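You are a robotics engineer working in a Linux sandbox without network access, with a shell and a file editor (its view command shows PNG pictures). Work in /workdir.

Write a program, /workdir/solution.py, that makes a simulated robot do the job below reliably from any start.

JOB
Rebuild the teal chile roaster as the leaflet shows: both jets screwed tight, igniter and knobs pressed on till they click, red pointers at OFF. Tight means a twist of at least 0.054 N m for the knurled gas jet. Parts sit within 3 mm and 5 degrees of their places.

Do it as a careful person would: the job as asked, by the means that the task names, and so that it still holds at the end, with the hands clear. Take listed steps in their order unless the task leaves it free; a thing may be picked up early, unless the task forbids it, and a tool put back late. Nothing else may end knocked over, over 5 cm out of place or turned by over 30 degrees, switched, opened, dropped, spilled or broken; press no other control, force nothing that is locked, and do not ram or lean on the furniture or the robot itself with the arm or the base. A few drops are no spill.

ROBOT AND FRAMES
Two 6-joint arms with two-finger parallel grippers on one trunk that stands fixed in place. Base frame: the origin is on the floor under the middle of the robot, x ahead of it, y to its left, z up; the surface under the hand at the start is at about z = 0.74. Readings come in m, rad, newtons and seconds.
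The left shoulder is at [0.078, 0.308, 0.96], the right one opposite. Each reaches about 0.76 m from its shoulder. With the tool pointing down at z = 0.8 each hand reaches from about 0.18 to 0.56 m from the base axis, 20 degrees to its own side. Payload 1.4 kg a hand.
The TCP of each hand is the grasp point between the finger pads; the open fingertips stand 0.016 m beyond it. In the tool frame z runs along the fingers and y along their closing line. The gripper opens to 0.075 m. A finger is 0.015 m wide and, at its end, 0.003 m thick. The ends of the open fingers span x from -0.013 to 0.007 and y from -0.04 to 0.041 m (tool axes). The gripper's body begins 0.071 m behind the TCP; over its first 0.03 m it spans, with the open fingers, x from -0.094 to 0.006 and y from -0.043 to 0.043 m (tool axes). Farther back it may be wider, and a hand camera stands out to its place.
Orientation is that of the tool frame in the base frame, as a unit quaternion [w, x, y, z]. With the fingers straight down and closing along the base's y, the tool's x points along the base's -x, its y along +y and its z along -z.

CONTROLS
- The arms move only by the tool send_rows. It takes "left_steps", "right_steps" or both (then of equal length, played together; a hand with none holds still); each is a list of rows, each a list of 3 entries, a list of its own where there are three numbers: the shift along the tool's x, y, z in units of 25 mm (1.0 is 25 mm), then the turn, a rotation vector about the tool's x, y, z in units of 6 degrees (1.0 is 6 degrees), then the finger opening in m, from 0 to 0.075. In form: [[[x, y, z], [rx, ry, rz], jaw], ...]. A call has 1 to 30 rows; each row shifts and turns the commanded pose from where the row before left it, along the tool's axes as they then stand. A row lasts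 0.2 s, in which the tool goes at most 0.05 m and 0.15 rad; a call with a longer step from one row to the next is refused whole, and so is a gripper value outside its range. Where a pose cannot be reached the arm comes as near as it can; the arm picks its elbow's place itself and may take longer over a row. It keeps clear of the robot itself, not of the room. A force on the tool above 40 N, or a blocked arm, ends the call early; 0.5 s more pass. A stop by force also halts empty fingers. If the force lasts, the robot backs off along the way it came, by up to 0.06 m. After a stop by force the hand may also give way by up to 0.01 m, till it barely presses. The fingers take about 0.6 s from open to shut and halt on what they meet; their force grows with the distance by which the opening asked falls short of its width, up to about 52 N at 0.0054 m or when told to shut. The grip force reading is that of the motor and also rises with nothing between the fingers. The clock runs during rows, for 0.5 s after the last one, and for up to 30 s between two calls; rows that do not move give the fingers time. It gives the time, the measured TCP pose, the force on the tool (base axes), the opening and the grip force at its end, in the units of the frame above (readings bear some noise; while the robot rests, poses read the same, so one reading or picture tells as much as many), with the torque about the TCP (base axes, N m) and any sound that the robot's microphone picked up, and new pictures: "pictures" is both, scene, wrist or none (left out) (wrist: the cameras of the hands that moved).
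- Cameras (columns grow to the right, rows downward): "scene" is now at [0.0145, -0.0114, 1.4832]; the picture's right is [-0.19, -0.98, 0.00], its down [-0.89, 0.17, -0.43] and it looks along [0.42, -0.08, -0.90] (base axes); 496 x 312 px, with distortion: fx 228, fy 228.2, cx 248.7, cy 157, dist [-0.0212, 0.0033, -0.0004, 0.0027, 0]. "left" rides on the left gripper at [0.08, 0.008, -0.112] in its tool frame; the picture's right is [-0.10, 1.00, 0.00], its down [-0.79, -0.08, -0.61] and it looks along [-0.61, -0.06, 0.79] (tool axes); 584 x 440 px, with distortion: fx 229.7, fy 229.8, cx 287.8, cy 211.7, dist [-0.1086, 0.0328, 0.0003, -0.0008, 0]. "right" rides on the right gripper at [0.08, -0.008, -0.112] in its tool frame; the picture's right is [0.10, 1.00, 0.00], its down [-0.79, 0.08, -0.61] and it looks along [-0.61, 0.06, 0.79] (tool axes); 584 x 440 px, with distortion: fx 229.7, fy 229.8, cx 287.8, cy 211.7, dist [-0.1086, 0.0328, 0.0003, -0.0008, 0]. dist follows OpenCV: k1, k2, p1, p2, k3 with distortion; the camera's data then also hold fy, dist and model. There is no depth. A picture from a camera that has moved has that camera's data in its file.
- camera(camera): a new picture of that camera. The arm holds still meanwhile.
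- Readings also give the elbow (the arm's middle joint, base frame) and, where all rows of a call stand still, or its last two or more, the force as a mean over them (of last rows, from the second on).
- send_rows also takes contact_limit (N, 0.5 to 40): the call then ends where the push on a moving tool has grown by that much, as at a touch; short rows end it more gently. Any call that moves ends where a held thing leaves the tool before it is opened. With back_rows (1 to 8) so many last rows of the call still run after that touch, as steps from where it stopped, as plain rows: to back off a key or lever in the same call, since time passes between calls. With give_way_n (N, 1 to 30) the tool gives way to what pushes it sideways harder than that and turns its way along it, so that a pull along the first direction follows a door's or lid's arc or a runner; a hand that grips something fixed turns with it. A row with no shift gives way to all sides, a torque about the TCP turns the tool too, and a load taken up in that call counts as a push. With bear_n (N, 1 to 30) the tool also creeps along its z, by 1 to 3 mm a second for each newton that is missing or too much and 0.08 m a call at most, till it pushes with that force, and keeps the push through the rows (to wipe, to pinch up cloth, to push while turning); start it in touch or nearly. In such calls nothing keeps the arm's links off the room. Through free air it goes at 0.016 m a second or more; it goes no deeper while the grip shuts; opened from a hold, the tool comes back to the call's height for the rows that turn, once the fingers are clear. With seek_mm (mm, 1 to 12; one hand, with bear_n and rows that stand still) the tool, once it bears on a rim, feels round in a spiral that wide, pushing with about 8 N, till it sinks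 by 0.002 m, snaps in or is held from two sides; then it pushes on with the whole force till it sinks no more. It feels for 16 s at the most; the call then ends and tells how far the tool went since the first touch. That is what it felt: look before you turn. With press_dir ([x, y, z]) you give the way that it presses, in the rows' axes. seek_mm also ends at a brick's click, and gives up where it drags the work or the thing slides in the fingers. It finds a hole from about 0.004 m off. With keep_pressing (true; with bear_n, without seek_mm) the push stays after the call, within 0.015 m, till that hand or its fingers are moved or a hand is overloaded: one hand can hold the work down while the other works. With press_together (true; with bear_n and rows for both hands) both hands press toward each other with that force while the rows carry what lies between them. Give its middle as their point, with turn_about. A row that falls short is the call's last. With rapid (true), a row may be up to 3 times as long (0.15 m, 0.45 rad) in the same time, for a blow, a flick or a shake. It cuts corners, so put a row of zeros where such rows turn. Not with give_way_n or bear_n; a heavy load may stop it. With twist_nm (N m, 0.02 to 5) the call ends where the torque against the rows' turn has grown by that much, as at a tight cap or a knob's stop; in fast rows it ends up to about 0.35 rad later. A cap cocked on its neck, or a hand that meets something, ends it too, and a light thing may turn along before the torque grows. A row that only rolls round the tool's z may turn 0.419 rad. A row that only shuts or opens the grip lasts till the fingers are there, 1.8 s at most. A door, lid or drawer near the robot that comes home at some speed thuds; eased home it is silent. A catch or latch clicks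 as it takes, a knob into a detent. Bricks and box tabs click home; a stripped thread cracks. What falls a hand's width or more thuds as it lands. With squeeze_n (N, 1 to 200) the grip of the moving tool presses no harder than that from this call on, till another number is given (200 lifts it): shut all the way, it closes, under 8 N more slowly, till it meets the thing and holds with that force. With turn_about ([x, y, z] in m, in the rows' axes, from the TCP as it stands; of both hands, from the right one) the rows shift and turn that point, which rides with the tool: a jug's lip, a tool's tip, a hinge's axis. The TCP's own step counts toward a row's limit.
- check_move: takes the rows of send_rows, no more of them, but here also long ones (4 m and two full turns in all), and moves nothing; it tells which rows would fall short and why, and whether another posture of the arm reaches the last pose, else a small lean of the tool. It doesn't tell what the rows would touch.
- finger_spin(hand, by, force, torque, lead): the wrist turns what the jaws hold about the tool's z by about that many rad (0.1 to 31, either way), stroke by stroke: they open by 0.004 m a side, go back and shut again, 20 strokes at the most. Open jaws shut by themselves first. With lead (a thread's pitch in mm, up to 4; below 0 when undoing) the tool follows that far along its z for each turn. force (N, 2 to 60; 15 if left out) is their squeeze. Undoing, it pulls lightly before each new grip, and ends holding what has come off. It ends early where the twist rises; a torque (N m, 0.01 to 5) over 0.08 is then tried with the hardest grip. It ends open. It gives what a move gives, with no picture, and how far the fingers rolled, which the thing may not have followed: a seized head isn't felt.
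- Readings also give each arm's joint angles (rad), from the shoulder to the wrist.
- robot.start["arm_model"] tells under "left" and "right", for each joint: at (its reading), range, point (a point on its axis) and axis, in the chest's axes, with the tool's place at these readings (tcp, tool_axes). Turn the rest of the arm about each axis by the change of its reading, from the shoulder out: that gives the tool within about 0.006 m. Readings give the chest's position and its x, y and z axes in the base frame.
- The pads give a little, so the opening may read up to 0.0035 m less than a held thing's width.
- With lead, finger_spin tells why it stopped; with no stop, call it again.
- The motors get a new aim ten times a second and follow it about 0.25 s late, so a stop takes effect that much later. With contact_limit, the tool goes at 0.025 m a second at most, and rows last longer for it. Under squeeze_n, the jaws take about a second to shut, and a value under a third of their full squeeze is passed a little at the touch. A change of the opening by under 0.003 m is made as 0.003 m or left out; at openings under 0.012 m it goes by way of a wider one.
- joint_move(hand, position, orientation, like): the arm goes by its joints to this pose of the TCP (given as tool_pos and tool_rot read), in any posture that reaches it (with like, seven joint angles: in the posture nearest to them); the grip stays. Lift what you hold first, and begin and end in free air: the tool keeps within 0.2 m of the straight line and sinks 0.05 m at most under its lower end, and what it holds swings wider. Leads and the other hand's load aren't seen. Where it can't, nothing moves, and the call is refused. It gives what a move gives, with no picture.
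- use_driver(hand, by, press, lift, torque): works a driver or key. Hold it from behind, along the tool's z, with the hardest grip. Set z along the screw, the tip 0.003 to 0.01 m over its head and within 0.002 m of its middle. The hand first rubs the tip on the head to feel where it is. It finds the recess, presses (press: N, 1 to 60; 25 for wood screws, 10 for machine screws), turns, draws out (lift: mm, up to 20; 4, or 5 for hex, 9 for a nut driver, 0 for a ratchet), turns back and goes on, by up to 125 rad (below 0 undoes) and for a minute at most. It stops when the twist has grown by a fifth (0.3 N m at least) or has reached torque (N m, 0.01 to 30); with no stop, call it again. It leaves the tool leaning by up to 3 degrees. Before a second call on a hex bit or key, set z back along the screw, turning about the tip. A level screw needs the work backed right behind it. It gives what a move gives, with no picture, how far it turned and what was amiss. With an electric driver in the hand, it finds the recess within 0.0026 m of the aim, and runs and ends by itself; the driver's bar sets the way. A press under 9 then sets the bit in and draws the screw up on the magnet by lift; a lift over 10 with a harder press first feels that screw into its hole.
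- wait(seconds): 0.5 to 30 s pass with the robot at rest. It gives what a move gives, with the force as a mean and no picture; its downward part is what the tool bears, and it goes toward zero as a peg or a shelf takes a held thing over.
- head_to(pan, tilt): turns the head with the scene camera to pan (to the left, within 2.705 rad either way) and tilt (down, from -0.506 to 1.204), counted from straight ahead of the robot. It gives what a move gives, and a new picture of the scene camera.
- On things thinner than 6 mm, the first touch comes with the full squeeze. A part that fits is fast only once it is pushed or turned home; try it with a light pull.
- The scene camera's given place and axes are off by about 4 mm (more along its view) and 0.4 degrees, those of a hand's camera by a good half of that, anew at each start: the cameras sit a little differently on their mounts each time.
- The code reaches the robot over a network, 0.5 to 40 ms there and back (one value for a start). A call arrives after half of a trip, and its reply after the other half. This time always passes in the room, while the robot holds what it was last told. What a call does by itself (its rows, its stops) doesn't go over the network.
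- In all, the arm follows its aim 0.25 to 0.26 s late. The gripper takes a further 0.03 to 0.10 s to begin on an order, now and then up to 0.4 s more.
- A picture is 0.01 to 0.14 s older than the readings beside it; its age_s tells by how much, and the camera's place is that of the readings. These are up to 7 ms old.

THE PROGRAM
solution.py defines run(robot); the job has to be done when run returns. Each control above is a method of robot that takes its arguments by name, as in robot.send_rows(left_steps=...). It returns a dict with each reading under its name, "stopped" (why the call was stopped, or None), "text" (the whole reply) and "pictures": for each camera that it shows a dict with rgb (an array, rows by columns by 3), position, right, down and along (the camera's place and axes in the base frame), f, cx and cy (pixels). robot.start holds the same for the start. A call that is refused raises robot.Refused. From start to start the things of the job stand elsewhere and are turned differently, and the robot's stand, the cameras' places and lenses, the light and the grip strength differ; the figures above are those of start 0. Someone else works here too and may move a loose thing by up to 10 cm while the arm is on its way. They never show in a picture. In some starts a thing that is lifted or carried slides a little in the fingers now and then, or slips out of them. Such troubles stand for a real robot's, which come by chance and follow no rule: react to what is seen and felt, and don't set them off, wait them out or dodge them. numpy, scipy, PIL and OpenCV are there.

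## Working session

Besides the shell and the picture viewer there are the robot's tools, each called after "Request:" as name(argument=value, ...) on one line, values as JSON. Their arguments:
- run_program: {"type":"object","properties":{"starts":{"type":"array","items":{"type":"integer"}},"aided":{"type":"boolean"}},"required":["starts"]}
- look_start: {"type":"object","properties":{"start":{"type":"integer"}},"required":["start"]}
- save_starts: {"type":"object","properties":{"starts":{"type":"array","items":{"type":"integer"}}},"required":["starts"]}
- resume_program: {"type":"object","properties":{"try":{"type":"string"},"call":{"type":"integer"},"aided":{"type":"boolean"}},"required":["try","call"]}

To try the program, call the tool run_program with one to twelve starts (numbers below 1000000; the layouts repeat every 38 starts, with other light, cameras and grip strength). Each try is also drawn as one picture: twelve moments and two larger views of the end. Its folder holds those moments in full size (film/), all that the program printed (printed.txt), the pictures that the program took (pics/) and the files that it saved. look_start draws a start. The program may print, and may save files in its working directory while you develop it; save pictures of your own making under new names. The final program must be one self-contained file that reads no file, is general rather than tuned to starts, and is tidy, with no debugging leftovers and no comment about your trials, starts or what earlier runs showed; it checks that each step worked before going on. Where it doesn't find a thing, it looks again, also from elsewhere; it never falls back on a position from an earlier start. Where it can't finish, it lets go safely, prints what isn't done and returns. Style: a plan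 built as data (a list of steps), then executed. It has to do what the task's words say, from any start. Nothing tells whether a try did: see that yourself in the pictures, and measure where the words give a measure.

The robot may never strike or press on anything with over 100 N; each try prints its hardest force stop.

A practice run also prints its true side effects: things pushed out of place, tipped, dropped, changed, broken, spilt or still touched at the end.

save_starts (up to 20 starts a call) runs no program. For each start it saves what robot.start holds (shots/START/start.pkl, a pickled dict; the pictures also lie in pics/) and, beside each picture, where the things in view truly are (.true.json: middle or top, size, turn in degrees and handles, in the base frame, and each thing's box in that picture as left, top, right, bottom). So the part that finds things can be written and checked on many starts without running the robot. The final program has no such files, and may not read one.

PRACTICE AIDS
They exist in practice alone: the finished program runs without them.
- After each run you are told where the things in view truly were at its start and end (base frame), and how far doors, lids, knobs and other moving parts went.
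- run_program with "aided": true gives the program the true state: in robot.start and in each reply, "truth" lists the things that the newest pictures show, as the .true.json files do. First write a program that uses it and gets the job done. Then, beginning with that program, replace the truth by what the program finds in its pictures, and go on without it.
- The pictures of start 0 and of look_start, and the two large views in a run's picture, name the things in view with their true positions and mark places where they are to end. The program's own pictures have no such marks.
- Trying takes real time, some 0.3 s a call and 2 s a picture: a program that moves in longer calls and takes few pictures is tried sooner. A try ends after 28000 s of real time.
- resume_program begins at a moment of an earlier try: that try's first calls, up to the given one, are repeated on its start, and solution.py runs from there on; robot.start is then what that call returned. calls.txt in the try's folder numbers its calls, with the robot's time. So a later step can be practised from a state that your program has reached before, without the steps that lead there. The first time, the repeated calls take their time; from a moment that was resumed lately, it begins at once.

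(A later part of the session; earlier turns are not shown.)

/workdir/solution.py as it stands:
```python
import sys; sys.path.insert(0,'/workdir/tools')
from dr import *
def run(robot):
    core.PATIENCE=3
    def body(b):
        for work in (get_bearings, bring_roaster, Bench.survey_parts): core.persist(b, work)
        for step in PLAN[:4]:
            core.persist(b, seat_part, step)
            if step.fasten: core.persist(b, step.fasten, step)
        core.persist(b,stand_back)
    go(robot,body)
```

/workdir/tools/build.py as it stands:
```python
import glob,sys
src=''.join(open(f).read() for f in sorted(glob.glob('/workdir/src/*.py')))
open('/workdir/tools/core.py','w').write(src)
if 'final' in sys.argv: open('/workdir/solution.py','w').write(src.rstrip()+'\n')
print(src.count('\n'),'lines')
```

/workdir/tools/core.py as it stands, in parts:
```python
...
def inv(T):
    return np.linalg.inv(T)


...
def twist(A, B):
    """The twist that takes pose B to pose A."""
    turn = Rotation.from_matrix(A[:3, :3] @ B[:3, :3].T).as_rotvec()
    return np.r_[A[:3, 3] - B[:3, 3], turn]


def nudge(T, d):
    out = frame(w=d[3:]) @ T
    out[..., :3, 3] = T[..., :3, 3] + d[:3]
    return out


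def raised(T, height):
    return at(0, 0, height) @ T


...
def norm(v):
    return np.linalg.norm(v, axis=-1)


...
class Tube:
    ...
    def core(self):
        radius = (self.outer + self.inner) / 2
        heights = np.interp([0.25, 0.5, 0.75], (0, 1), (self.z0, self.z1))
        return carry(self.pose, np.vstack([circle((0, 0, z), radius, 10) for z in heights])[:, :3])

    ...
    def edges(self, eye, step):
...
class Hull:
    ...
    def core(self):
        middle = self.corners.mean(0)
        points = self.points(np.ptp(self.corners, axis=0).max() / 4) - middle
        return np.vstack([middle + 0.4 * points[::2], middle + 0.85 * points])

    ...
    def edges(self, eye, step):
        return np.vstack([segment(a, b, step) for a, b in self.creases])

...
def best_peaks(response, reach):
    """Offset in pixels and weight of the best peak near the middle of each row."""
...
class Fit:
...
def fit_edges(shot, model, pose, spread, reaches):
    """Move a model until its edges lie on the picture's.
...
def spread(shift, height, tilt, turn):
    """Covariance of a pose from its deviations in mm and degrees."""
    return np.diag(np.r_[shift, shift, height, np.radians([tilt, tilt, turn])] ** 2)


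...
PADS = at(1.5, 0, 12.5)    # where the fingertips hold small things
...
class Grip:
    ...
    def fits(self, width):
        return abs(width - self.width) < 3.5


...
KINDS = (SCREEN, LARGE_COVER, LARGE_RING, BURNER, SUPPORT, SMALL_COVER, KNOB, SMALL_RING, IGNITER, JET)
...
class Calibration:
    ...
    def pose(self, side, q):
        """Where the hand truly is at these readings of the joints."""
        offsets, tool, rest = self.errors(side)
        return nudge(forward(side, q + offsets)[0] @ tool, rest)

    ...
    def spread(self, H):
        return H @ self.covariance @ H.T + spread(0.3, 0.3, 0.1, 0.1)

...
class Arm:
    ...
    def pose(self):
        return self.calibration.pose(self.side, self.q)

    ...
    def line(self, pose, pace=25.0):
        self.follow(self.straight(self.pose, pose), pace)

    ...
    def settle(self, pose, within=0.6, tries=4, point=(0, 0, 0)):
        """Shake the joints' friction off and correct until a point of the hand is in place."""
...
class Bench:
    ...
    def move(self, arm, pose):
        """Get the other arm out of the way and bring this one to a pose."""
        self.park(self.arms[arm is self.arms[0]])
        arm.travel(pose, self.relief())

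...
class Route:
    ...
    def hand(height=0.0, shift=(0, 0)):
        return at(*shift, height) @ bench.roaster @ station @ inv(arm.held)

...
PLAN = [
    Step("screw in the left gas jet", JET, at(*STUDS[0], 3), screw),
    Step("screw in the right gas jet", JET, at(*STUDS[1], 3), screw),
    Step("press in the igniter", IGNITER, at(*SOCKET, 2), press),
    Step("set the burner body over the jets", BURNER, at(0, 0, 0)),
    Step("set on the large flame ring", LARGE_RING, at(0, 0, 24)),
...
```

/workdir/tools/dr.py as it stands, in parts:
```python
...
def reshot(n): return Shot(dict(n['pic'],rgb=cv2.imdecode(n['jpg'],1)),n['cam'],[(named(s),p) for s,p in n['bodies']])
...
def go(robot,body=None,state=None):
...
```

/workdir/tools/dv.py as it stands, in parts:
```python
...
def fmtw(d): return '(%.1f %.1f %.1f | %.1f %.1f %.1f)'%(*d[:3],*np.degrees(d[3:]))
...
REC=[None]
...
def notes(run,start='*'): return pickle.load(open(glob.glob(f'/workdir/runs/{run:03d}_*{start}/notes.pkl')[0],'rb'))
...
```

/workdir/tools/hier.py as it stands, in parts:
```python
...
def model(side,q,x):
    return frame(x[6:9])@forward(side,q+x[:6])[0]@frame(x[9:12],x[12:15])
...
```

```bash
cd /workdir; cat > tools/ed.py <<'E'
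import glob
def sub(a,b,count=1):
    hits=[(f,open(f).read()) for f in sorted(glob.glob('/workdir/src/*.py'))]
    hits=[(f,s) for f,s in hits if a in s]
    n=sum(s.count(a) for f,s in hits)
    assert n==count,(n,a)
    for f,s in hits: open(f,'w').write(s.replace(a,b))
E
python - <<'E'
import sys; sys.path.insert(0,'tools')
from ed import sub
sub("yaws = range(0, self.symmetry, 5)","yaws = range(-self.symmetry // 2, self.symmetry // 2, 5)")
sub('''    in pixels over which edges are looked for, round by round."""
    guess, prior = pose, inv(spread)
''','''    in pixels over which edges are looked for, round by round. Blur may swell
    or shrink the whole outline a little, which is fitted along with the pose."""
    guess, prior = pose, block_diag(inv(spread), model.swell ** -2)
''')
sub("return Fit(guess, 0.0, 0, 0 * prior)","return Fit(guess, 0.0, 0, 0 * spread)")
sub('''        J = np.hstack([shifts, np.cross(points - pose[:3, 3], shifts)])
        step, pull = np.zeros(6), prior @ twist(pose, guess)
''','''        J = np.c_[shifts, np.cross(points - pose[:3, 3], shifts), np.ones(len(points))]
        step, pull = np.zeros(7), prior @ np.r_[twist(pose, guess), 0]
''')
sub('''        pose = nudge(pose, step)
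    score''','''        pose = nudge(pose, step[:6])
    score''')
sub('''    return Fit(pose, score, len(weight), information)
''','''    information -= np.outer(information[6], information[6]) / (information + prior)[6, 6]
    return Fit(pose, score, len(weight), information[:6, :6])
''')
sub("from scipy.spatial import ConvexHull\n","from scipy.linalg import block_diag\nfrom scipy.spatial import ConvexHull\n")
sub('''    name, level = "roaster", 800.0
''','''    name, level, swell = "roaster", 800.0, 0.001
''')
sub('''    def __init__(self, opening):
        rims =''','''    swell = 0.001

    def __init__(self, opening):
        rims =''')
sub('''    """A shape to look for. Its first solid is the one that tells most."""

''','''    """A shape to look for. Its first solid is the one that tells most."""

    swell = 0.5    # pixels

''')
sub('''        return edges[keep, :3], pixels[keep], normals[keep], *best_peaks(response[keep], reach)
''','''        outward, (offset, weight) = np.sign(left - right)[keep], best_peaks(response[keep], reach)
        return edges[keep, :3], pixels[keep], normals[keep] * outward[:, None], offset * outward, weight
''')
sub('''            if reach and fits[0].score < 0.55:
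''','''            if fits[0].score < 0.65:
                fits += [fit_edges(shot, landmark, expected, 4 * doubt, (16, 12, 8, 6, 4, 2, 2))]
            if reach and fits[-1].score < 0.55:
''')
sub('''    bench.move(arm, hand(kind.lift + 10))
''','''    bench.move(arm, hand(kind.lift + 8))
''')
sub('''        arm.line(hand(kind.lift + 6))
        arm.settle(hand(kind.lift + 6), tries=1)
''','''        arm.settle(hand(kind.lift + 8), tries=1)
''')
sub('''    arm.settle(raised(grasp, height), 1.5, 2, PADS[:3, 3])
    arm.line(grasp)
''','''    if norm((grasp - arm.pose)[:2, 3]) > 2:
        arm.settle(raised(grasp, height), 1.5, 2, PADS[:3, 3])
    arm.line(grasp)
''')
E
python tools/build.py
cat > tools/t_insp.py <<'E'
import sys; sys.path.insert(0,'/workdir/tools')
from dr import *
import dr
class R: pass
for st in(2,4):
  N=notes(34,st)
  for n in N:
    if n['tag'].startswith('inspect'):
        kind=next(k for k in KINDS if n['tag'].endswith(k.name)); s=reshot(n)
        r=R(); r.truth=n['truth']; REC[0]=r; b=R(); b.roaster=n['roaster']; BENCH[0]=b
        seat=min((n['roaster']@p.seat for p in PLAN if p.kind is kind),key=lambda T:norm((T-n['pose'])[:3,3]))
        for sw in(0.001,0.5):
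            kind.swell=sw
            f=fit_edges(s,kind,seat,spread(3,3,4,5),(8,5,3,2,2)); print(st,n['n'],kind.name,sw,'%.2f'%f.score,fmtw(twist(f.pose,seat)))
E
python tools/t_insp.py
```

```text
1873 lines
2 159 gas jet 0.001 0.88 (-0.5 0.2 1.8 | -1.2 1.5 0.0)
2 159 gas jet 0.5 0.96 (-0.1 -0.0 1.0 | -1.7 1.3 0.0)
2 162 gas jet 0.001 0.90 (0.1 -1.1 2.1 | -0.3 -0.7 0.0)
2 162 gas jet 0.5 0.85 (0.5 -0.0 1.0 | -0.1 -0.7 0.0)
2 279 gas jet 0.001 0.72 (-0.1 0.4 2.4 | 0.3 -0.3 0.0)
2 279 gas jet 0.5 0.78 (0.4 -0.2 1.2 | 0.0 -0.1 0.0)
2 282 gas jet 0.001 0.83 (0.8 0.1 0.5 | -0.4 0.4 -0.0)
2 282 gas jet 0.5 0.85 (0.8 0.1 0.5 | -0.4 0.4 -0.0)
2 387 igniter 0.001 0.68 (0.5 0.4 1.4 | 0.4 -0.3 0.0)
2 387 igniter 0.5 0.65 (0.4 0.1 0.7 | -0.3 0.1 0.0)
2 390 igniter 0.001 0.73 (0.1 -0.7 0.8 | 1.2 -0.3 0.0)
2 390 igniter 0.5 0.74 (0.1 -0.2 0.1 | 1.3 -0.0 0.0)
2 445 burner body 0.001 0.74 (-1.3 3.0 1.9 | -0.4 0.7 0.2)
2 445 burner body 0.5 0.74 (-1.3 3.0 1.8 | -0.3 0.7 0.2)
2 448 burner body 0.001 0.80 (-1.7 -0.1 1.9 | 0.4 -0.5 0.1)
2 448 burner body 0.5 0.81 (-1.9 -0.2 2.4 | 0.4 -0.6 0.2)
4 123 gas jet 0.001 0.85 (0.7 -0.2 3.8 | -0.1 0.8 0.0)
4 123 gas jet 0.5 0.90 (1.4 -0.8 2.4 | -0.5 0.4 0.0)
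4 126 gas jet 0.001 0.68 (0.1 -0.3 -1.6 | 1.2 1.3 0.0)
4 126 gas jet 0.5 0.70 (0.2 -1.0 -1.9 | 0.2 0.1 -0.0)
4 253 gas jet 0.001 0.60 (1.0 -0.4 1.5 | -0.3 0.1 0.0)
4 253 gas jet 0.5 0.90 (-0.3 0.1 2.2 | -0.4 0.5 0.0)
4 256 gas jet 0.001 0.80 (0.1 -0.3 1.1 | -0.7 -0.2 0.0)
4 256 gas jet 0.5 0.87 (0.3 -0.2 0.8 | -0.9 -0.9 0.0)
4 386 igniter 0.001 0.84 (1.1 0.3 0.9 | -0.1 -0.3 -0.0)
4 386 igniter 0.5 0.88 (1.3 0.1 1.2 | -0.3 -1.3 0.0)
4 389 igniter 0.001 0.49 (1.2 -0.1 0.4 | 0.4 -0.6 0.0)
4 389 igniter 0.5 0.56 (0.7 -0.3 0.6 | 0.9 -0.5 -0.0)
4 437 burner body 0.001 0.74 (0.3 1.1 1.9 | -0.5 0.5 0.7)
4 437 burner body 0.5 0.75 (0.3 1.0 1.7 | -0.4 0.5 0.6)
4 440 burner body 0.001 0.85 (-0.7 -2.0 2.6 | -0.3 -0.2 -0.0)
4 440 burner body 0.5 0.85 (-0.7 -2.0 2.7 | -0.3 -0.2 -0.0)
```

```bash
cd /workdir; cat > solution.py <<'E'
import sys; sys.path.insert(0,'/workdir/tools')
from dr import *
def run(robot):
    core.PATIENCE=5
    go(robot)
E
```

```text
(no output)
```

Request:
run_program(starts=[1,6,9,12], aided=true)

```text
start 1: the program ran to its end; ended at 863 s after 478 calls; force stops 0; side effects: none; picture: runs/035_start1/film.png
truly, at the start (base frame, m): chile roaster middle [0.61, 0.001, 0.779], turned -90.0 degrees; burner body middle [0.763, 0.207, 0.767], turned -91.0 degrees; large flame ring middle [0.718, 0.36, 0.753], turned -88.0 degrees; large flame cover middle [0.548, 0.365, 0.752], turned -90.0 degrees; small flame ring middle [0.6, 0.181, 0.753], turned 127.0 degrees; small flame cover middle [0.401, 0.355, 0.747], turned -110.0 degrees; pan support middle [0.514, -0.285, 0.784], turned -180.0 degrees; pan support middle [0.514, -0.325, 0.784], turned -180.0 degrees; pan support middle [0.514, -0.365, 0.784], turned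 -180.0 degrees; pan support middle [0.514, -0.405, 0.784], turned -180.0 degrees; roasting screen middle [0.672, -0.3, 0.758], turned -90.0 degrees; knurled gas jet middle [0.472, -0.185, 0.77], turned -90.0 degrees; knurled gas jet middle [0.518, -0.185, 0.77], turned -90.0 degrees; spark igniter middle [0.443, -0.264, 0.746], turned 89.0 degrees; gas knob middle [0.524, 0.19, 0.76], turned -151.0 degrees; gas knob middle [0.495, 0.259, 0.76], turned -125.0 degrees
truly, at the end (base frame, m): chile roaster middle [0.345, 0.01, 0.779], turned -82.0 degrees; burner body middle [0.763, 0.207, 0.767], turned -91.0 degrees; large flame ring middle [0.718, 0.36, 0.753], turned -88.0 degrees; large flame cover middle [0.548, 0.365, 0.752], turned -90.0 degrees; small flame ring middle [0.6, 0.181, 0.753], turned 127.0 degrees; small flame cover middle [0.401, 0.355, 0.747], turned -110.0 degrees; pan support middle [0.514, -0.285, 0.784], turned -180.0 degrees; pan support middle [0.514, -0.325, 0.784], turned -180.0 degrees; pan support middle [0.514, -0.365, 0.784], turned -180.0 degrees; pan support middle [0.514, -0.405, 0.784], turned -180.0 degrees; roasting screen middle [0.672, -0.3, 0.758], turned -90.0 degrees; knurled gas jet middle [0.364, 0.035, 0.808], turned 109.0 degrees; spark igniter middle [0.443, -0.264, 0.746], turned 89.0 degrees; gas knob middle [0.524, 0.19, 0.76], turned -151.0 degrees; gas knob middle [0.495, 0.259, 0.76], turned -125.0 degrees; mill spindle middle [0.495, 0.498, 0.838], turned -90.0 degrees
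Stopped, because the igniter lies where no hand can take it. Not done:
- press in the igniter
- set the burner body over the jets
- set on the large flame ring
- set on the large flame cover
- set on the small flame ring
- set on the small flame cover
- put in the back left pan support
- put in the back right pan support
- put in the front left pan support
- put in the front right pan support
- press on the left knob
- press on the right knob
- lay the screen on the supports

start 6: the program ran to its end; ended at 624 s after 336 calls; force stops 0; side effects: none; picture: runs/035_start6/film.png
truly, at the start (base frame, m): chile roaster middle [0.558, -0.006, 0.779], turned -92.0 degrees; burner body middle [0.72, 0.212, 0.767], turned 164.0 degrees; large flame ring middle [0.647, 0.367, 0.753], turned -90.0 degrees; large flame cover middle [0.498, 0.365, 0.752], turned -90.0 degrees; small flame ring middle [0.385, 0.387, 0.747], turned 158.0 degrees; small flame cover middle [0.489, 0.259, 0.753], turned 175.0 degrees; pan support middle [0.466, -0.289, 0.784], turned -176.0 degrees; pan support middle [0.468, -0.329, 0.784], turned -176.0 degrees; pan support middle [0.47, -0.369, 0.784], turned -176.0 degrees; pan support middle [0.473, -0.409, 0.784], turned -176.0 degrees; roasting screen middle [0.622, -0.3, 0.758], turned -90.0 degrees; knurled gas jet middle [0.418, -0.192, 0.77], turned -86.0 degrees; knurled gas jet middle [0.463, -0.189, 0.77], turned -86.0 degrees; gas knob middle [0.521, 0.198, 0.76], turned 7.0 degrees; gas knob middle [0.382, 0.281, 0.754], turned 124.0 degrees; mill spindle middle [0.445, 0.498, 0.838], turned -90.0 degrees
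truly, at the end (base frame, m): chile roaster middle [0.336, -0.01, 0.779], turned -98.0 degrees; burner body middle [0.72, 0.212, 0.767], turned 164.0 degrees; large flame ring middle [0.647, 0.367, 0.753], turned -90.0 degrees; large flame cover middle [0.498, 0.365, 0.752], turned -90.0 degrees; small flame ring middle [0.385, 0.387, 0.747], turned 158.0 degrees; small flame cover middle [0.489, 0.259, 0.753], turned 175.0 degrees; pan support middle [0.466, -0.289, 0.784], turned -176.0 degrees; pan support middle [0.468, -0.329, 0.784], turned -176.0 degrees; pan support middle [0.47, -0.369, 0.784], turned -176.0 degrees; pan support middle [0.473, -0.409, 0.784], turned -176.0 degrees; roasting screen middle [0.622, -0.3, 0.758], turned -90.0 degrees; knurled gas jet middle [0.36, 0.009, 0.808], turned 42.0 degrees; knurled gas jet middle [0.354, -0.035, 0.808], turned -64.0 degrees; spark igniter middle [0.5, -0.221, 0.746], turned -39.0 degrees; gas knob middle [0.521, 0.198, 0.76], turned 7.0 degrees; gas knob middle [0.382, 0.281, 0.754], turned 124.0 degrees
Stopped, because the igniter lies where no hand can take it. Not done:
- press in the igniter
- set the burner body over the jets
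- set on the large flame ring
- set on the large flame cover
- set on the small flame ring
- set on the small flame cover
- put in the back left pan support
- put in the back right pan support
- put in the front left pan support
- put in the front right pan support
- press on the left knob
- press on the right knob
- lay the screen on the supports

start 9: the program ran to its end; ended at 615 s after 335 calls; force stops 0; side effects: none; picture: runs/035_start9/film.png
truly, at the start (base frame, m): chile roaster middle [0.512, -0.002, 0.779], turned 89.0 degrees; burner body middle [0.647, 0.221, 0.767], turned -90.0 degrees; large flame ring middle [0.647, 0.367, 0.753], turned -90.0 degrees; large flame cover middle [0.498, 0.365, 0.752], turned -90.0 degrees; small flame ring middle [0.53, 0.183, 0.753], turned -90.0 degrees; small flame cover middle [0.53, 0.255, 0.753], turned -90.0 degrees; pan support middle [0.464, -0.285, 0.784], turned 180.0 degrees; pan support middle [0.464, -0.325, 0.784], turned 180.0 degrees; pan support middle [0.464, -0.365, 0.784], turned 180.0 degrees; pan support middle [0.464, -0.405, 0.784], turned 180.0 degrees; roasting screen middle [0.62, -0.322, 0.758], turned -94.0 degrees; knurled gas jet middle [0.422, -0.185, 0.77], turned -90.0 degrees; knurled gas jet middle [0.468, -0.185, 0.77], turned -90.0 degrees; spark igniter middle [0.389, -0.239, 0.746], turned 137.0 degrees; gas knob middle [0.445, 0.187, 0.76], turned -65.0 degrees; gas knob middle [0.445, 0.259, 0.76], turned -125.0 degrees
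truly, at the end (base frame, m): chile roaster middle [0.351, -0.005, 0.779], turned 93.0 degrees; burner body middle [0.647, 0.221, 0.767], turned -90.0 degrees; large flame ring middle [0.647, 0.367, 0.753], turned -90.0 degrees; large flame cover middle [0.498, 0.365, 0.752], turned -90.0 degrees; small flame ring middle [0.53, 0.183, 0.753], turned -90.0 degrees; small flame cover middle [0.53, 0.255, 0.753], turned -90.0 degrees; pan support middle [0.464, -0.285, 0.784], turned 180.0 degrees; pan support middle [0.464, -0.325, 0.784], turned 180.0 degrees; pan support middle [0.464, -0.365, 0.784], turned 180.0 degrees; pan support middle [0.464, -0.405, 0.784], turned 180.0 degrees; roasting screen middle [0.62, -0.322, 0.758], turned -94.0 degrees; knurled gas jet middle [0.33, -0.028, 0.808], turned -132.0 degrees; knurled gas jet middle [0.328, 0.016, 0.808], turned 146.0 degrees; spark igniter middle [0.389, -0.239, 0.746], turned 137.0 degrees; gas knob middle [0.445, 0.187, 0.76], turned -65.0 degrees; gas knob middle [0.445, 0.259, 0.76], turned -125.0 degrees
Stopped, because the igniter lies where no hand can take it. Not done:
- press in the igniter
- set the burner body over the jets
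- set on the large flame ring
- set on the large flame cover
- set on the small flame ring
- set on the small flame cover
- put in the back left pan support
- put in the back right pan support
- put in the front left pan support
- put in the front right pan support
- press on the left knob
- press on the right knob
- lay the screen on the supports

start 12: the program ran to its end; ended at 802 s after 446 calls; force stops 0; side effects: none; picture: runs/035_start12/film.png
truly, at the start (base frame, m): chile roaster middle [0.573, -0.05, 0.779], turned -90.0 degrees; burner body middle [0.714, 0.18, 0.767], turned -4.0 degrees; large flame ring middle [0.647, 0.317, 0.753], turned -90.0 degrees; large flame cover middle [0.498, 0.315, 0.752], turned -90.0 degrees; small flame ring middle [0.53, 0.133, 0.753], turned -90.0 degrees; small flame cover middle [0.53, 0.205, 0.753], turned -90.0 degrees; pan support middle [0.464, -0.335, 0.784], turned -180.0 degrees; pan support middle [0.464, -0.375, 0.784], turned -180.0 degrees; pan support middle [0.464, -0.415, 0.784], turned -180.0 degrees; pan support middle [0.464, -0.455, 0.784], turned -180.0 degrees; roasting screen middle [0.623, -0.334, 0.758], turned -90.0 degrees; knurled gas jet middle [0.422, -0.235, 0.77], turned -90.0 degrees; knurled gas jet middle [0.468, -0.235, 0.77], turned -90.0 degrees; spark igniter middle [0.497, -0.293, 0.746], turned 75.0 degrees; gas knob middle [0.4, 0.128, 0.758], turned 127.0 degrees; gas knob middle [0.445, 0.209, 0.76], turned -125.0 degrees
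truly, at the end (base frame, m): chile roaster middle [0.338, -0.055, 0.779], turned -97.0 degrees; burner body middle [0.714, 0.18, 0.767], turned -4.0 degrees; large flame ring middle [0.647, 0.317, 0.753], turned -90.0 degrees; large flame cover middle [0.498, 0.315, 0.752], turned -90.0 degrees; small flame ring middle [0.53, 0.133, 0.753], turned -90.0 degrees; small flame cover middle [0.53, 0.205, 0.753], turned -90.0 degrees; pan support middle [0.464, -0.335, 0.784], turned -180.0 degrees; pan support middle [0.464, -0.375, 0.784], turned -180.0 degrees; pan support middle [0.464, -0.415, 0.784], turned -180.0 degrees; pan support middle [0.464, -0.455, 0.784], turned -180.0 degrees; roasting screen middle [0.623, -0.334, 0.758], turned -90.0 degrees; knurled gas jet middle [0.362, -0.036, 0.808], turned -35.0 degrees; knurled gas jet middle [0.357, -0.08, 0.808], turned -97.0 degrees; gas knob middle [0.4, 0.128, 0.758], turned 127.0 degrees; gas knob middle [0.445, 0.209, 0.76], turned -125.0 degrees; mill spindle middle [0.445, 0.448, 0.838], turned -90.0 degrees
Stopped, because the right arm stopped: stopped in row 4 (right hand): the held thing left the tool; the commanded pose is now the measured one. Not done:
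- screw in the right gas jet
- press in the igniter
- set the burner body over the jets
- set on the large flame ring
- set on the large flame cover
- set on the small flame ring
- set on the small flame cover
- put in the back left pan support
- put in the back right pan support
- put in the front left pan support
- put in the front right pan support
- press on the left knob
- press on the right knob
- lay the screen on the supports
```

```bash
cd /workdir; python tools/lg.py 35
```

```text
##### 035_start1
#0 t0 get_bearings:
#12 t25 bring_roaster: #105<send_rows left hand out of reach, approached as far as the arm can:> #132<send_rows left hand out of reach, approached as far as the arm can:> !!#173[the roaster does not come within reach] #186<send_rows stops so far: 1 | stopped in row 4 (left hand): the arm w> !!#186[the left arm stopped: stopped in row 4 (left hand): the arm wa] #187<send_rows stops so far: 1> #188<send_rows stops so far: 1> #189<send_rows stops so far: 1>
#189 t283 survey_parts: #190<send_rows stops so far: 1> #191<send_rows stops so far: 1> #192<send_rows stops so far: 1> #194<send_rows stops so far: 1> #195<send_rows stops so far: 1> #197<send_rows stops so far: 1> #198<send_rows stops so far: 1> #199<send_rows stops so far: 1> #201<send_rows stops so far: 1> #202<send_rows stops so far: 1>
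#203 t321 left gas jet: R0 #204<send_rows stops so far: 1> #205<send_rows stops so far: 1> #206<send_rows stops so far: 1> #208<send_rows stops so far: 1> #209<send_rows stops so far: 1> #210<send_rows stops so far: 1> #211<send_rows stops so far: 1> #212<send_rows stops so far: 1> #213<send_rows stops so far: 1> #214<send_rows stops so far: 1> #215<send_rows stops so far: 1> #216<send_rows stops so far: 1> #217<send_rows stops so far: 1> l.60 #219<send_rows stops so far: 1> #220<send_rows stops so far: 1> #221<send_rows stops so far: 1> #222<send_rows stops so far: 1> #223<send_rows stops so far: 1> #224<send_rows stops so far: 1> d0.5 #225<send_rows stops so far: 1> #226<send_rows stops so far: 1> #227<send_rows stops so far: 1> #228<send_rows stops so far: 1> #229<send_rows stops so far: 1> i.88 #231<send_rows stops so far: 1> #232<send_rows stops so far: 1> i.76 [0. 0.6 1.7] 0.41 0.20 SCREW #234<send_rows stops so far: 1> #235<send_rows stops so far: 1> #236<send_rows stops so far: 1> #238<send_rows stops so far: 1> #239<send_rows stops so far: 1> #240<send_rows stops so far: 1> #241<send_rows stops so far: 1> #242<send_rows stops so far: 1> #243<send_rows stops so far: 1> #244<send_rows stops so far: 1> #245<send_rows stops so far: 1> #246<send_rows stops so far: 1> #247<send_rows stops so far: 1> #248<send_rows stops so far: 1> #249<send_rows stops so far: 1> #250<send_rows stops so far: 1> #251<send_rows stops so far: 1> #252<send_rows stops so far: 1> 31/0.03 #253<send_rows stops so far: 1> 62/0.02 #254<send_rows stops so far: 1> 93/-0.05 #255<send_rows stops so far: 1> 124/0.00 #256<send_rows stops so far: 1> 155/0.01 #257<send_rows stops so far: 1> 186/0.01 #258<send_rows stops so far: 1> 217/0.01 #259<send_rows stops so far: 1> #260<send_rows stops so far: 1>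 #261<send_rows stops so far: 1> #262<send_rows stops so far: 1> #263<send_rows stops so far: 1> #264<send_rows stops so far: 1> 248/0.03 #265<send_rows stops so far: 1> 279/-0.01 #266<send_rows stops so far: 1> 310/0.06 #267<send_rows stops so far: 1> 341/0.00 #268<send_rows stops so far: 1> 372/-0.01 #269<send_rows stops so far: 1> 403/0.02 #270<send_rows stops so far: 1> 434/-0.01 #271<send_rows stops so far: 1> #272<send_rows stops so far: 1> #273<send_rows stops so far: 1> #274<send_rows stops so far: 1> #275<send_rows stops so far: 1> #276<send_rows stops so far: 1> 465/-0.04 #277<send_rows stops so far: 1> 496/-0.02 #278<send_rows stops so far: 1> 527/0.01 #279<send_rows stops so far: 1> 558/-0.05 #280<send_rows stops so far: 1> 589/-0.05 #281<send_rows stops so far: 1> 620/-0.04 #282<send_rows stops so far: 1> 651/-0.02 #283<send_rows stops so far: 1> #284<send_rows stops so far: 1> #285<send_rows stops so far: 1> #286<send_rows stops so far: 1> #287<send_rows stops so far: 1> #288<send_rows stops so far: 1> 682/-0.02 #289<send_rows stops so far: 1> 713/0.04 #290<send_rows stops so far: 1> 744/0.01 #291<send_rows stops so far: 1> 775/-0.02 #292<send_rows stops so far: 1> 806/-0.02 #293<send_rows stops so far: 1> 837/-0.02 #294<send_rows stops so far: 1> 868/-0.02 #295<send_rows stops so far: 1> #296<send_rows stops so far: 1> #297<send_rows stops so far: 1> #298<send_rows stops so far: 1> #299<send_rows stops so far: 1> #300<send_rows stops so far: 1> 899/0.02 #301<send_rows stops so far: 1> 930/0.02 #302<send_rows stops so far: 1> 961/0.00 #303<send_rows stops so far: 1> 992/0.00 #304<send_rows stops so far: 1> 1023/-0.02 #305<send_rows stops so far: 1> #306<send_rows stops so far: 1> #307<send_rows stops so far: 1> 1047/-0.02 #308<send_rows stops so far: 1> #309<send_rows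 stops so far: 1> #310<send_rows stops so far: 1> 1071/-0.00 #311<send_rows stops so far: 1> #312<send_rows stops so far: 1> #313<send_rows stops so far: 1> #314<send_rows stops so far: 1> #315<send_rows stops so far: 1> #316<send_rows stops so far: 1> 1095/0.11 #317<send_rows stops so far: 1> #318<send_rows stops so far: 1> #319<send_rows stops so far: 1> 1119/0.09 #320<send_rows stops so far: 1> #321<send_rows left hand out of reach, approached as far as the arm can:> #322<send_rows stops so far: 1>
#322 t555 right gas jet: R0 #323<send_rows stops so far: 1> #324<send_rows stops so far: 1> #325<send_rows stops so far: 1> !!#326[the gas jet is not where it was] #327<send_rows stops so far: 1> #328<send_rows stops so far: 1> #329<send_rows stops so far: 1> #330<send_rows stops so far: 1> R0 #332<send_rows stops so far: 1> #333<send_rows stops so far: 1> #335<send_rows stops so far: 1> #336<send_rows stops so far: 1> #337<send_rows stops so far: 1> #338<send_rows stops so far: 1> #339<send_rows stops so far: 1> #340<send_rows stops so far: 1> #341<send_rows stops so far: 1> #342<send_rows stops so far: 1> l.53 #344<send_rows stops so far: 1> #345<send_rows stops so far: 1> #346<send_rows stops so far: 1> #347<send_rows stops so far: 1> d5.4 #348<send_rows stops so far: 1> l.56 #350<send_rows stops so far: 1> #351<send_rows stops so far: 1> #352<send_rows stops so far: 1> #353<send_rows stops so far: 1> #354<send_rows stops so far: 1> #355<send_rows stops so far: 1> d5.9 #356<send_rows stops so far: 1> l.72 #358<send_rows stops so far: 1> #359<send_rows stops so far: 1> #360<send_rows stops so far: 1> #361<send_rows stops so far: 1> #362<send_rows stops so far: 1> #363<send_rows stops so far: 1> d1.5 #364<send_rows stops so far: 1> #365<send_rows stops so far: 1> #366<send_rows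 stops so far: 1> #367<send_rows stops so far: 1> #368<send_rows stops so far: 1> i.76 #370<send_rows stops so far: 1> #371<send_rows stops so far: 1> i.70 [0.6 -1. 0.5] 3.21 0.15 SCREW #373<send_rows stops so far: 1> #374<send_rows stops so far: 1> #376<send_rows stops so far: 1> #377<send_rows stops so far: 1> #378<send_rows stops so far: 1> #379<send_rows stops so far: 1> #380<send_rows stops so far: 1> #381<send_rows stops so far: 1> #382<send_rows stops so far: 1> #383<send_rows stops so far: 1> #384<send_rows stops so far: 1> #385<send_rows stops so far: 1> #386<send_rows stops so far: 1> #387<send_rows stops so far: 1> #388<send_rows stops so far: 1> #389<send_rows stops so far: 1> #390<send_rows stops so far: 1> #391<send_rows stops so far: 1> 31/-0.02 #392<send_rows stops so far: 1> 62/0.03 #393<send_rows stops so far: 1> 93/-0.00 #394<send_rows stops so far: 1> 124/-0.02 #395<send_rows stops so far: 1> 155/0.03 #396<send_rows stops so far: 1> 186/-0.01 #397<send_rows stops so far: 1> 217/0.01 #398<send_rows stops so far: 1> #399<send_rows stops so far: 1> #400<send_rows stops so far: 1> #401<send_rows stops so far: 1> #402<send_rows stops so far: 1> #403<send_rows stops so far: 1> 248/0.03 #404<send_rows stops so far: 1> 279/0.02 #405<send_rows stops so far: 1> 310/0.04 #406<send_rows stops so far: 1> 341/0.03 #407<send_rows stops so far: 1> 372/-0.01 #408<send_rows stops so far: 1> 403/0.03 #409<send_rows stops so far: 1> 434/0.03 #410<send_rows stops so far: 1> #411<send_rows stops so far: 1> #412<send_rows stops so far: 1> #413<send_rows stops so far: 1> #414<send_rows stops so far: 1> 465/0.03 #415<send_rows stops so far: 1> 496/0.00 #416<send_rows stops so far: 1> 527/-0.04 #417<send_rows stops so far: 1> 558/-0.02 #418<send_rows stops so far: 1> 589/0.02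 #419<send_rows stops so far: 1> 620/0.05 #420<send_rows stops so far: 1> 651/0.02 #421<send_rows stops so far: 1> #422<send_rows stops so far: 1> #423<send_rows stops so far: 1> #424<send_rows stops so far: 1> #425<send_rows stops so far: 1> 682/-0.00 #426<send_rows stops so far: 1> 713/0.03 #427<send_rows stops so far: 1> 744/0.04 #428<send_rows stops so far: 1> 775/0.10 #429<send_rows stops so far: 1> #430<send_rows stops so far: 1> #431<send_rows stops so far: 1> 799/0.03 #432<send_rows stops so far: 1> 830/0.08 #433<send_rows stops so far: 1> 861/0.02 #434<send_rows stops so far: 1> #435<send_rows stops so far: 1> #436<send_rows stops so far: 1> #437<send_rows stops so far: 1> #438<send_rows stops so far: 1> 892/0.04 #439<send_rows stops so far: 1> 923/0.05 #440<send_rows stops so far: 1> 954/0.02 #441<send_rows stops so far: 1> 985/0.05 #442<send_rows stops so far: 1> 1016/0.05 #443<send_rows stops so far: 1> 1047/0.01 #444<send_rows stops so far: 1> #445<send_rows stops so far: 1> #446<send_rows stops so far: 1> 1071/0.04 #447<send_rows stops so far: 1> #448<send_rows stops so far: 1> #449<send_rows stops so far: 1> #450<send_rows stops so far: 1> #451<send_rows stops so far: 1> 1095/0.11 #452<send_rows stops so far: 1> #453<send_rows stops so far: 1> #454<send_rows stops so far: 1> 1119/0.15 #455<send_rows stops so far: 1> #456<send_rows stops so far: 1> #457<send_rows stops so far: 1>
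#457 t819 in the igniter: R1029 !!#457[the igniter lies where no hand can take it] #458<send_rows stops so far: 1> #459<send_rows stops so far: 1> #460<send_rows stops so far: 1> #461<send_rows stops so far: 1> R1029 !!#462[the igniter lies where no hand can take it] #463<send_rows stops so far: 1> #464<send_rows stops so far: 1> #465<send_rows stops so far: 1> #466<send_rows stops so far: 1> R1029 !!#467[the igniter lies where no hand can take it] #468<send_rows stops so far: 1> #469<send_rows stops so far: 1> #470<send_rows stops so far: 1> #471<send_rows stops so far: 1> R1029 !!#472[the igniter lies where no hand can take it] #473<send_rows stops so far: 1> #474<send_rows stops so far: 1> #475<send_rows stops so far: 1> #476<send_rows stops so far: 1> R1029 !!#477[the igniter lies where no hand can take it]
#477 t856 stand_back: #478<send_rows stops so far: 1> END t864 real 993 cpu 49
##### 035_start12
#0 t0 get_bearings:
#14 t32 bring_roaster: #79<send_rows right hand out of reach, approached as far as the arm can>
#113 t173 survey_parts:
#126 t207 left gas jet: R0 l.87 d0.8 i.98 i.63 [0.2 -0.1 0.6] 2.62 -0.09 SCREW 1143/0.46
#247 t439 right gas jet: R0 l.77 d1.6 i.85 i.77 [0.3 -0.6 1. ] 0.35 -0.02 SCREW 1143/-0.05 #363<send_rows stopped in row 1 (right hand): the held thing left the to> !!#363[the right arm stopped: stopped in row 1 (right hand): the held] 31/-0.00 #382<send_rows stopped in row 4 (right hand): the held thing left the to> !!#382[the right arm stopped: stopped in row 4 (right hand): the held] 31/0.01 #404<send_rows stopped in row 4 (right hand): the held thing left the to> !!#404[the right arm stopped: stopped in row 4 (right hand): the held] 31/0.01 #425<send_rows stopped in row 4 (right hand): the held thing left the to> !!#425[the right arm stopped: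 stopped in row 4 (right hand): the held] 31/-0.03 #445<send_rows stopped in row 4 (right hand): the held thing left the to> !!#445[the right arm stopped: stopped in row 4 (right hand): the held]
#445 t797 stand_back: END t802 real 868 cpu 27
##### 035_start6
#0 t0 get_bearings:
#13 t27 bring_roaster:
#79 t126 survey_parts:
#92 t155 left gas jet: R0 l.65 d6.5 l.61 d6.4 l.62 d2.2 i.82 i.67 [0.2 0.1 1.1] 1.90 -0.01 SCREW 1071/0.13
#209 t386 right gas jet: R0 l.84 d2.0 i.84 i.81 [0.3 -0.5 1.1] 0.62 -0.07 SCREW 1095/0.18
#315 t586 in the igniter: R1052 !!#315[the igniter lies where no hand can take it] R1051 !!#320[the igniter lies where no hand can take it] R1051 !!#325[the igniter lies where no hand can take it] R1051 !!#330[the igniter lies where no hand can take it] R1051 !!#335[the igniter lies where no hand can take it]
#335 t615 stand_back: END t624 real 682 cpu 34
##### 035_start9
#0 t0 get_bearings:
#13 t28 bring_roaster: #27<send_rows stops so far: 1 | stopped in row 4 (left hand): the arm w> !!#27[the left arm stopped: stopped in row 4 (left hand): the arm wa] #28<send_rows stops so far: 1> #29<send_rows stops so far: 1> #30<send_rows stops so far: 1> #31<send_rows stops so far: 1> #32<send_rows stops so far: 1> #33<send_rows stops so far: 1> #35<send_rows stops so far: 1> #36<send_rows stops so far: 1> #37<send_rows stops so far: 1> #38<send_rows stops so far: 1> #39<send_rows stops so far: 1> #40<send_rows stops so far: 1> #41<send_rows stops so far: 1> #42<send_rows stops so far: 1> #43<send_rows stops so far: 1> #44<send_rows stops so far: 1> #45<send_rows stops so far: 1> #46<send_rows stops so far: 1> #47<send_rows stops so far: 1> #48<send_rows stops so far: 1> #49<send_rows stops so far: 1> #50<send_rows stops so far: 1> #51<send_rows stops so far: 1> #52<send_rows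 stops so far: 1> #53<send_rows stops so far: 1> #55<send_rows stops so far: 1> #56<send_rows stops so far: 1> #58<send_rows stops so far: 1> #59<send_rows stops so far: 1> #60<send_rows stops so far: 1> #61<send_rows stops so far: 1> #62<send_rows stops so far: 1> #63<send_rows stops so far: 1> #64<send_rows stops so far: 1> #65<send_rows stops so far: 1> #66<send_rows stops so far: 1> #67<send_rows stops so far: 1> #68<send_rows stops so far: 1> #69<send_rows stops so far: 1> #70<send_rows stops so far: 1> #71<send_rows stops so far: 1>
#72 t128 survey_parts: #73<send_rows stops so far: 1> #74<send_rows stops so far: 1> #76<send_rows stops so far: 1> #77<send_rows stops so far: 1> #79<send_rows stops so far: 1> #80<send_rows stops so far: 1> #81<send_rows stops so far: 1> #83<send_rows stops so far: 1> #84<send_rows stops so far: 1>
#85 t162 left gas jet: R0 #86<send_rows stops so far: 1> #87<send_rows stops so far: 1> #88<send_rows stops so far: 1> !!#89[the gas jet is not where it was] #90<send_rows stops so far: 1> #91<send_rows stops so far: 1> R0 #92<send_rows stops so far: 1> #93<send_rows stops so far: 1> #95<send_rows stops so far: 1> #96<send_rows stops so far: 1> #97<send_rows stops so far: 1> #98<send_rows stops so far: 1> #99<send_rows stops so far: 1> #100<send_rows stops so far: 1> #101<send_rows stops so far: 1> l.76 #103<send_rows stops so far: 1> #104<send_rows stops so far: 1> #105<send_rows stops so far: 1> #106<send_rows stops so far: 1> #107<send_rows stops so far: 1> #108<send_rows stops so far: 1> d0.3 #109<send_rows stops so far: 1> #110<send_rows stops so far: 1> #111<send_rows stops so far: 1> #112<send_rows stops so far: 1> #113<send_rows stops so far: 1> i.82 #115<send_rows stops so far: 1> #116<send_rows stops so far: 1> i.80 [-0.2 0.2 0.3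] 2.91 -0.32 SCREW #118<send_rows stops so far: 1> #119<send_rows stops so far: 1> #121<send_rows stops so far: 1> #122<send_rows stops so far: 1> #123<send_rows stops so far: 1> #124<send_rows stops so far: 1> #125<send_rows stops so far: 1> #126<send_rows stops so far: 1> #127<send_rows stops so far: 1> #128<send_rows stops so far: 1> #129<send_rows stops so far: 1> #130<send_rows stops so far: 1> #131<send_rows stops so far: 1> #132<send_rows stops so far: 1> #133<send_rows stops so far: 1> #134<send_rows stops so far: 1> 31/0.05 #135<send_rows stops so far: 1> 62/0.03 #136<send_rows stops so far: 1> 93/0.04 #137<send_rows stops so far: 1> 124/0.03 #138<send_rows stops so far: 1> 155/0.02 #139<send_rows stops so far: 1> 186/-0.00 #140<send_rows stops so far: 1> 217/0.00 #141<send_rows stops so far: 1> #142<send_rows stops so far: 1> #143<send_rows stops so far: 1> #144<send_rows stops so far: 1> #145<send_rows stops so far: 1> 248/0.04 #146<send_rows stops so far: 1> 279/0.04 #147<send_rows stops so far: 1> 310/0.00 #148<send_rows stops so far: 1> 341/0.00 #149<send_rows stops so far: 1> 372/0.06 #150<send_rows stops so far: 1> 403/0.04 #151<send_rows stops so far: 1> 434/0.01 #152<send_rows stops so far: 1> #153<send_rows stops so far: 1> #154<send_rows stops so far: 1> #155<send_rows stops so far: 1> #156<send_rows stops so far: 1> 465/0.05 #157<send_rows stops so far: 1> 496/0.03 #158<send_rows stops so far: 1> 527/0.04 #159<send_rows stops so far: 1> 558/0.04 #160<send_rows stops so far: 1> 589/0.03 #161<send_rows stops so far: 1> 620/0.03 #162<send_rows stops so far: 1> 651/0.03 #163<send_rows stops so far: 1> #164<send_rows stops so far: 1> #165<send_rows stops so far: 1> #166<send_rows stops so far: 1> #167<send_rows stops so far: 1> 682/0.06 #168<send_rows stops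 so far: 1> 713/0.05 #169<send_rows stops so far: 1> 744/0.06 #170<send_rows stops so far: 1> 775/0.04 #171<send_rows stops so far: 1> 806/0.02 #172<send_rows stops so far: 1> 837/0.03 #173<send_rows stops so far: 1> 868/0.01 #174<send_rows stops so far: 1> #175<send_rows stops so far: 1> #176<send_rows stops so far: 1> #177<send_rows stops so far: 1> #178<send_rows stops so far: 1> 899/0.01 #179<send_rows stops so far: 1> 930/0.08 #180<send_rows stops so far: 1> 961/0.05 #181<send_rows stops so far: 1> 992/0.06 #182<send_rows stops so far: 1> 1023/0.05 #183<send_rows stops so far: 1> #184<send_rows stops so far: 1> #185<send_rows stops so far: 1> 1047/0.12 #186<send_rows stops so far: 1> #187<send_rows stops so far: 1> #188<send_rows stops so far: 1> 1071/0.14 #189<send_rows stops so far: 1> #190<send_rows stops so far: 1> #191<send_rows stops so far: 1>
#191 t354 right gas jet: #192<send_rows stops so far: 1> #193<send_rows stops so far: 1> R0 #195<send_rows stops so far: 1> #196<send_rows stops so far: 1> #198<send_rows stops so far: 1> #199<send_rows stops so far: 1> #200<send_rows stops so far: 1> #201<send_rows stops so far: 1> #202<send_rows stops so far: 1> #203<send_rows stops so far: 1> #204<send_rows stops so far: 1> #205<send_rows stops so far: 1> #206<send_rows stops so far: 1> l.55 #208<send_rows stops so far: 1> #209<send_rows stops so far: 1> #210<send_rows stops so far: 1> #211<send_rows stops so far: 1> #212<send_rows stops so far: 1> d1.5 #213<send_rows stops so far: 1> #214<send_rows stops so far: 1> #215<send_rows stops so far: 1> #216<send_rows stops so far: 1> #217<send_rows stops so far: 1> i.96 #219<send_rows stops so far: 1> #220<send_rows stops so far: 1> i.71 [0.3 -0.2 0.9] 1.18 0.17 SCREW #222<send_rows stops so far: 1> #223<send_rows stops so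 far: 1> #224<send_rows stops so far: 1> #226<send_rows stops so far: 1> #227<send_rows stops so far: 1> #228<send_rows stops so far: 1> #229<send_rows stops so far: 1> #230<send_rows stops so far: 1> #231<send_rows stops so far: 1> #232<send_rows stops so far: 1> #233<send_rows stops so far: 1> #234<send_rows stops so far: 1> #235<send_rows stops so far: 1> #236<send_rows stops so far: 1> #237<send_rows stops so far: 1> #238<send_rows stops so far: 1> #239<send_rows stops so far: 1> 31/0.01 #240<send_rows stops so far: 1> 62/0.01 #241<send_rows stops so far: 1> 93/0.01 #242<send_rows stops so far: 1> 124/0.02 #243<send_rows stops so far: 1> 155/0.03 #244<send_rows stops so far: 1> 186/0.03 #245<send_rows stops so far: 1> 217/0.00 #246<send_rows stops so far: 1> #247<send_rows stops so far: 1> #248<send_rows stops so far: 1> #249<send_rows stops so far: 1> #250<send_rows stops so far: 1> 248/0.02 #251<send_rows stops so far: 1> 279/-0.04 #252<send_rows stops so far: 1> 310/-0.00 #253<send_rows stops so far: 1> 341/0.03 #254<send_rows stops so far: 1> 372/0.02 #255<send_rows stops so far: 1> 403/0.02 #256<send_rows stops so far: 1> 434/0.00 #257<send_rows stops so far: 1> #258<send_rows stops so far: 1> #259<send_rows stops so far: 1> #260<send_rows stops so far: 1> #261<send_rows stops so far: 1> 465/0.01 #262<send_rows stops so far: 1> 496/0.02 #263<send_rows stops so far: 1> 527/0.02 #264<send_rows stops so far: 1> 558/0.04 #265<send_rows stops so far: 1> 589/0.02 #266<send_rows stops so far: 1> 620/0.03 #267<send_rows stops so far: 1> 651/-0.00 #268<send_rows stops so far: 1> #269<send_rows stops so far: 1> #270<send_rows stops so far: 1> #271<send_rows stops so far: 1> #272<send_rows stops so far: 1> 682/0.03 #273<send_rows stops so far: 1> 713/0.01 #274<send_rows stops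 so far: 1> 744/-0.00 #275<send_rows stops so far: 1> 775/0.00 #276<send_rows stops so far: 1> 806/0.02 #277<send_rows stops so far: 1> 837/-0.01 #278<send_rows stops so far: 1> 868/-0.02 #279<send_rows stops so far: 1> #280<send_rows stops so far: 1> #281<send_rows stops so far: 1> #282<send_rows stops so far: 1> #283<send_rows stops so far: 1> 899/0.02 #284<send_rows stops so far: 1> 930/0.02 #285<send_rows stops so far: 1> 961/0.03 #286<send_rows stops so far: 1> 992/0.03 #287<send_rows stops so far: 1> 1023/0.01 #288<send_rows stops so far: 1> #289<send_rows stops so far: 1> #290<send_rows stops so far: 1> 1047/0.03 #291<send_rows stops so far: 1> #292<send_rows stops so far: 1> #293<send_rows stops so far: 1> 1071/0.08 #294<send_rows stops so far: 1> #295<send_rows stops so far: 1> #296<send_rows stops so far: 1> #297<send_rows stops so far: 1> #298<send_rows stops so far: 1> 1095/-0.05 #299<send_rows stops so far: 1> #300<send_rows stops so far: 1> #301<send_rows stops so far: 1> 1119/0.19 #302<send_rows stops so far: 1> #303<send_rows stops so far: 1> #304<send_rows stops so far: 1> 1143/0.03 #305<send_rows stops so far: 1> #306<send_rows stops so far: 1> #307<send_rows stops so far: 1> 1167/0.16 #308<send_rows stops so far: 1> #309<send_rows stops so far: 1> #310<send_rows stops so far: 1> 1191/0.09 #311<send_rows stops so far: 1> #312<send_rows stops so far: 1> #313<send_rows stops so far: 1>
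#313 t576 in the igniter: R1068 !!#313[the igniter lies where no hand can take it] #314<send_rows stops so far: 1> #315<send_rows stops so far: 1> #316<send_rows stops so far: 1> #317<send_rows stops so far: 1> #318<send_rows stops so far: 1> R1068 !!#319[the igniter lies where no hand can take it] #320<send_rows stops so far: 1> #321<send_rows stops so far: 1> #322<send_rows stops so far: 1> #323<send_rows stops so far: 1> R1068 !!#324[the igniter lies where no hand can take it] #325<send_rows stops so far: 1> #326<send_rows stops so far: 1> #327<send_rows stops so far: 1> #328<send_rows stops so far: 1> R1068 !!#329[the igniter lies where no hand can take it] #330<send_rows stops so far: 1> #331<send_rows stops so far: 1> #332<send_rows stops so far: 1> #333<send_rows stops so far: 1> R1068 !!#334[the igniter lies where no hand can take it]
#334 t609 stand_back: #335<send_rows stops so far: 1> END t615 real 668 cpu 45
```

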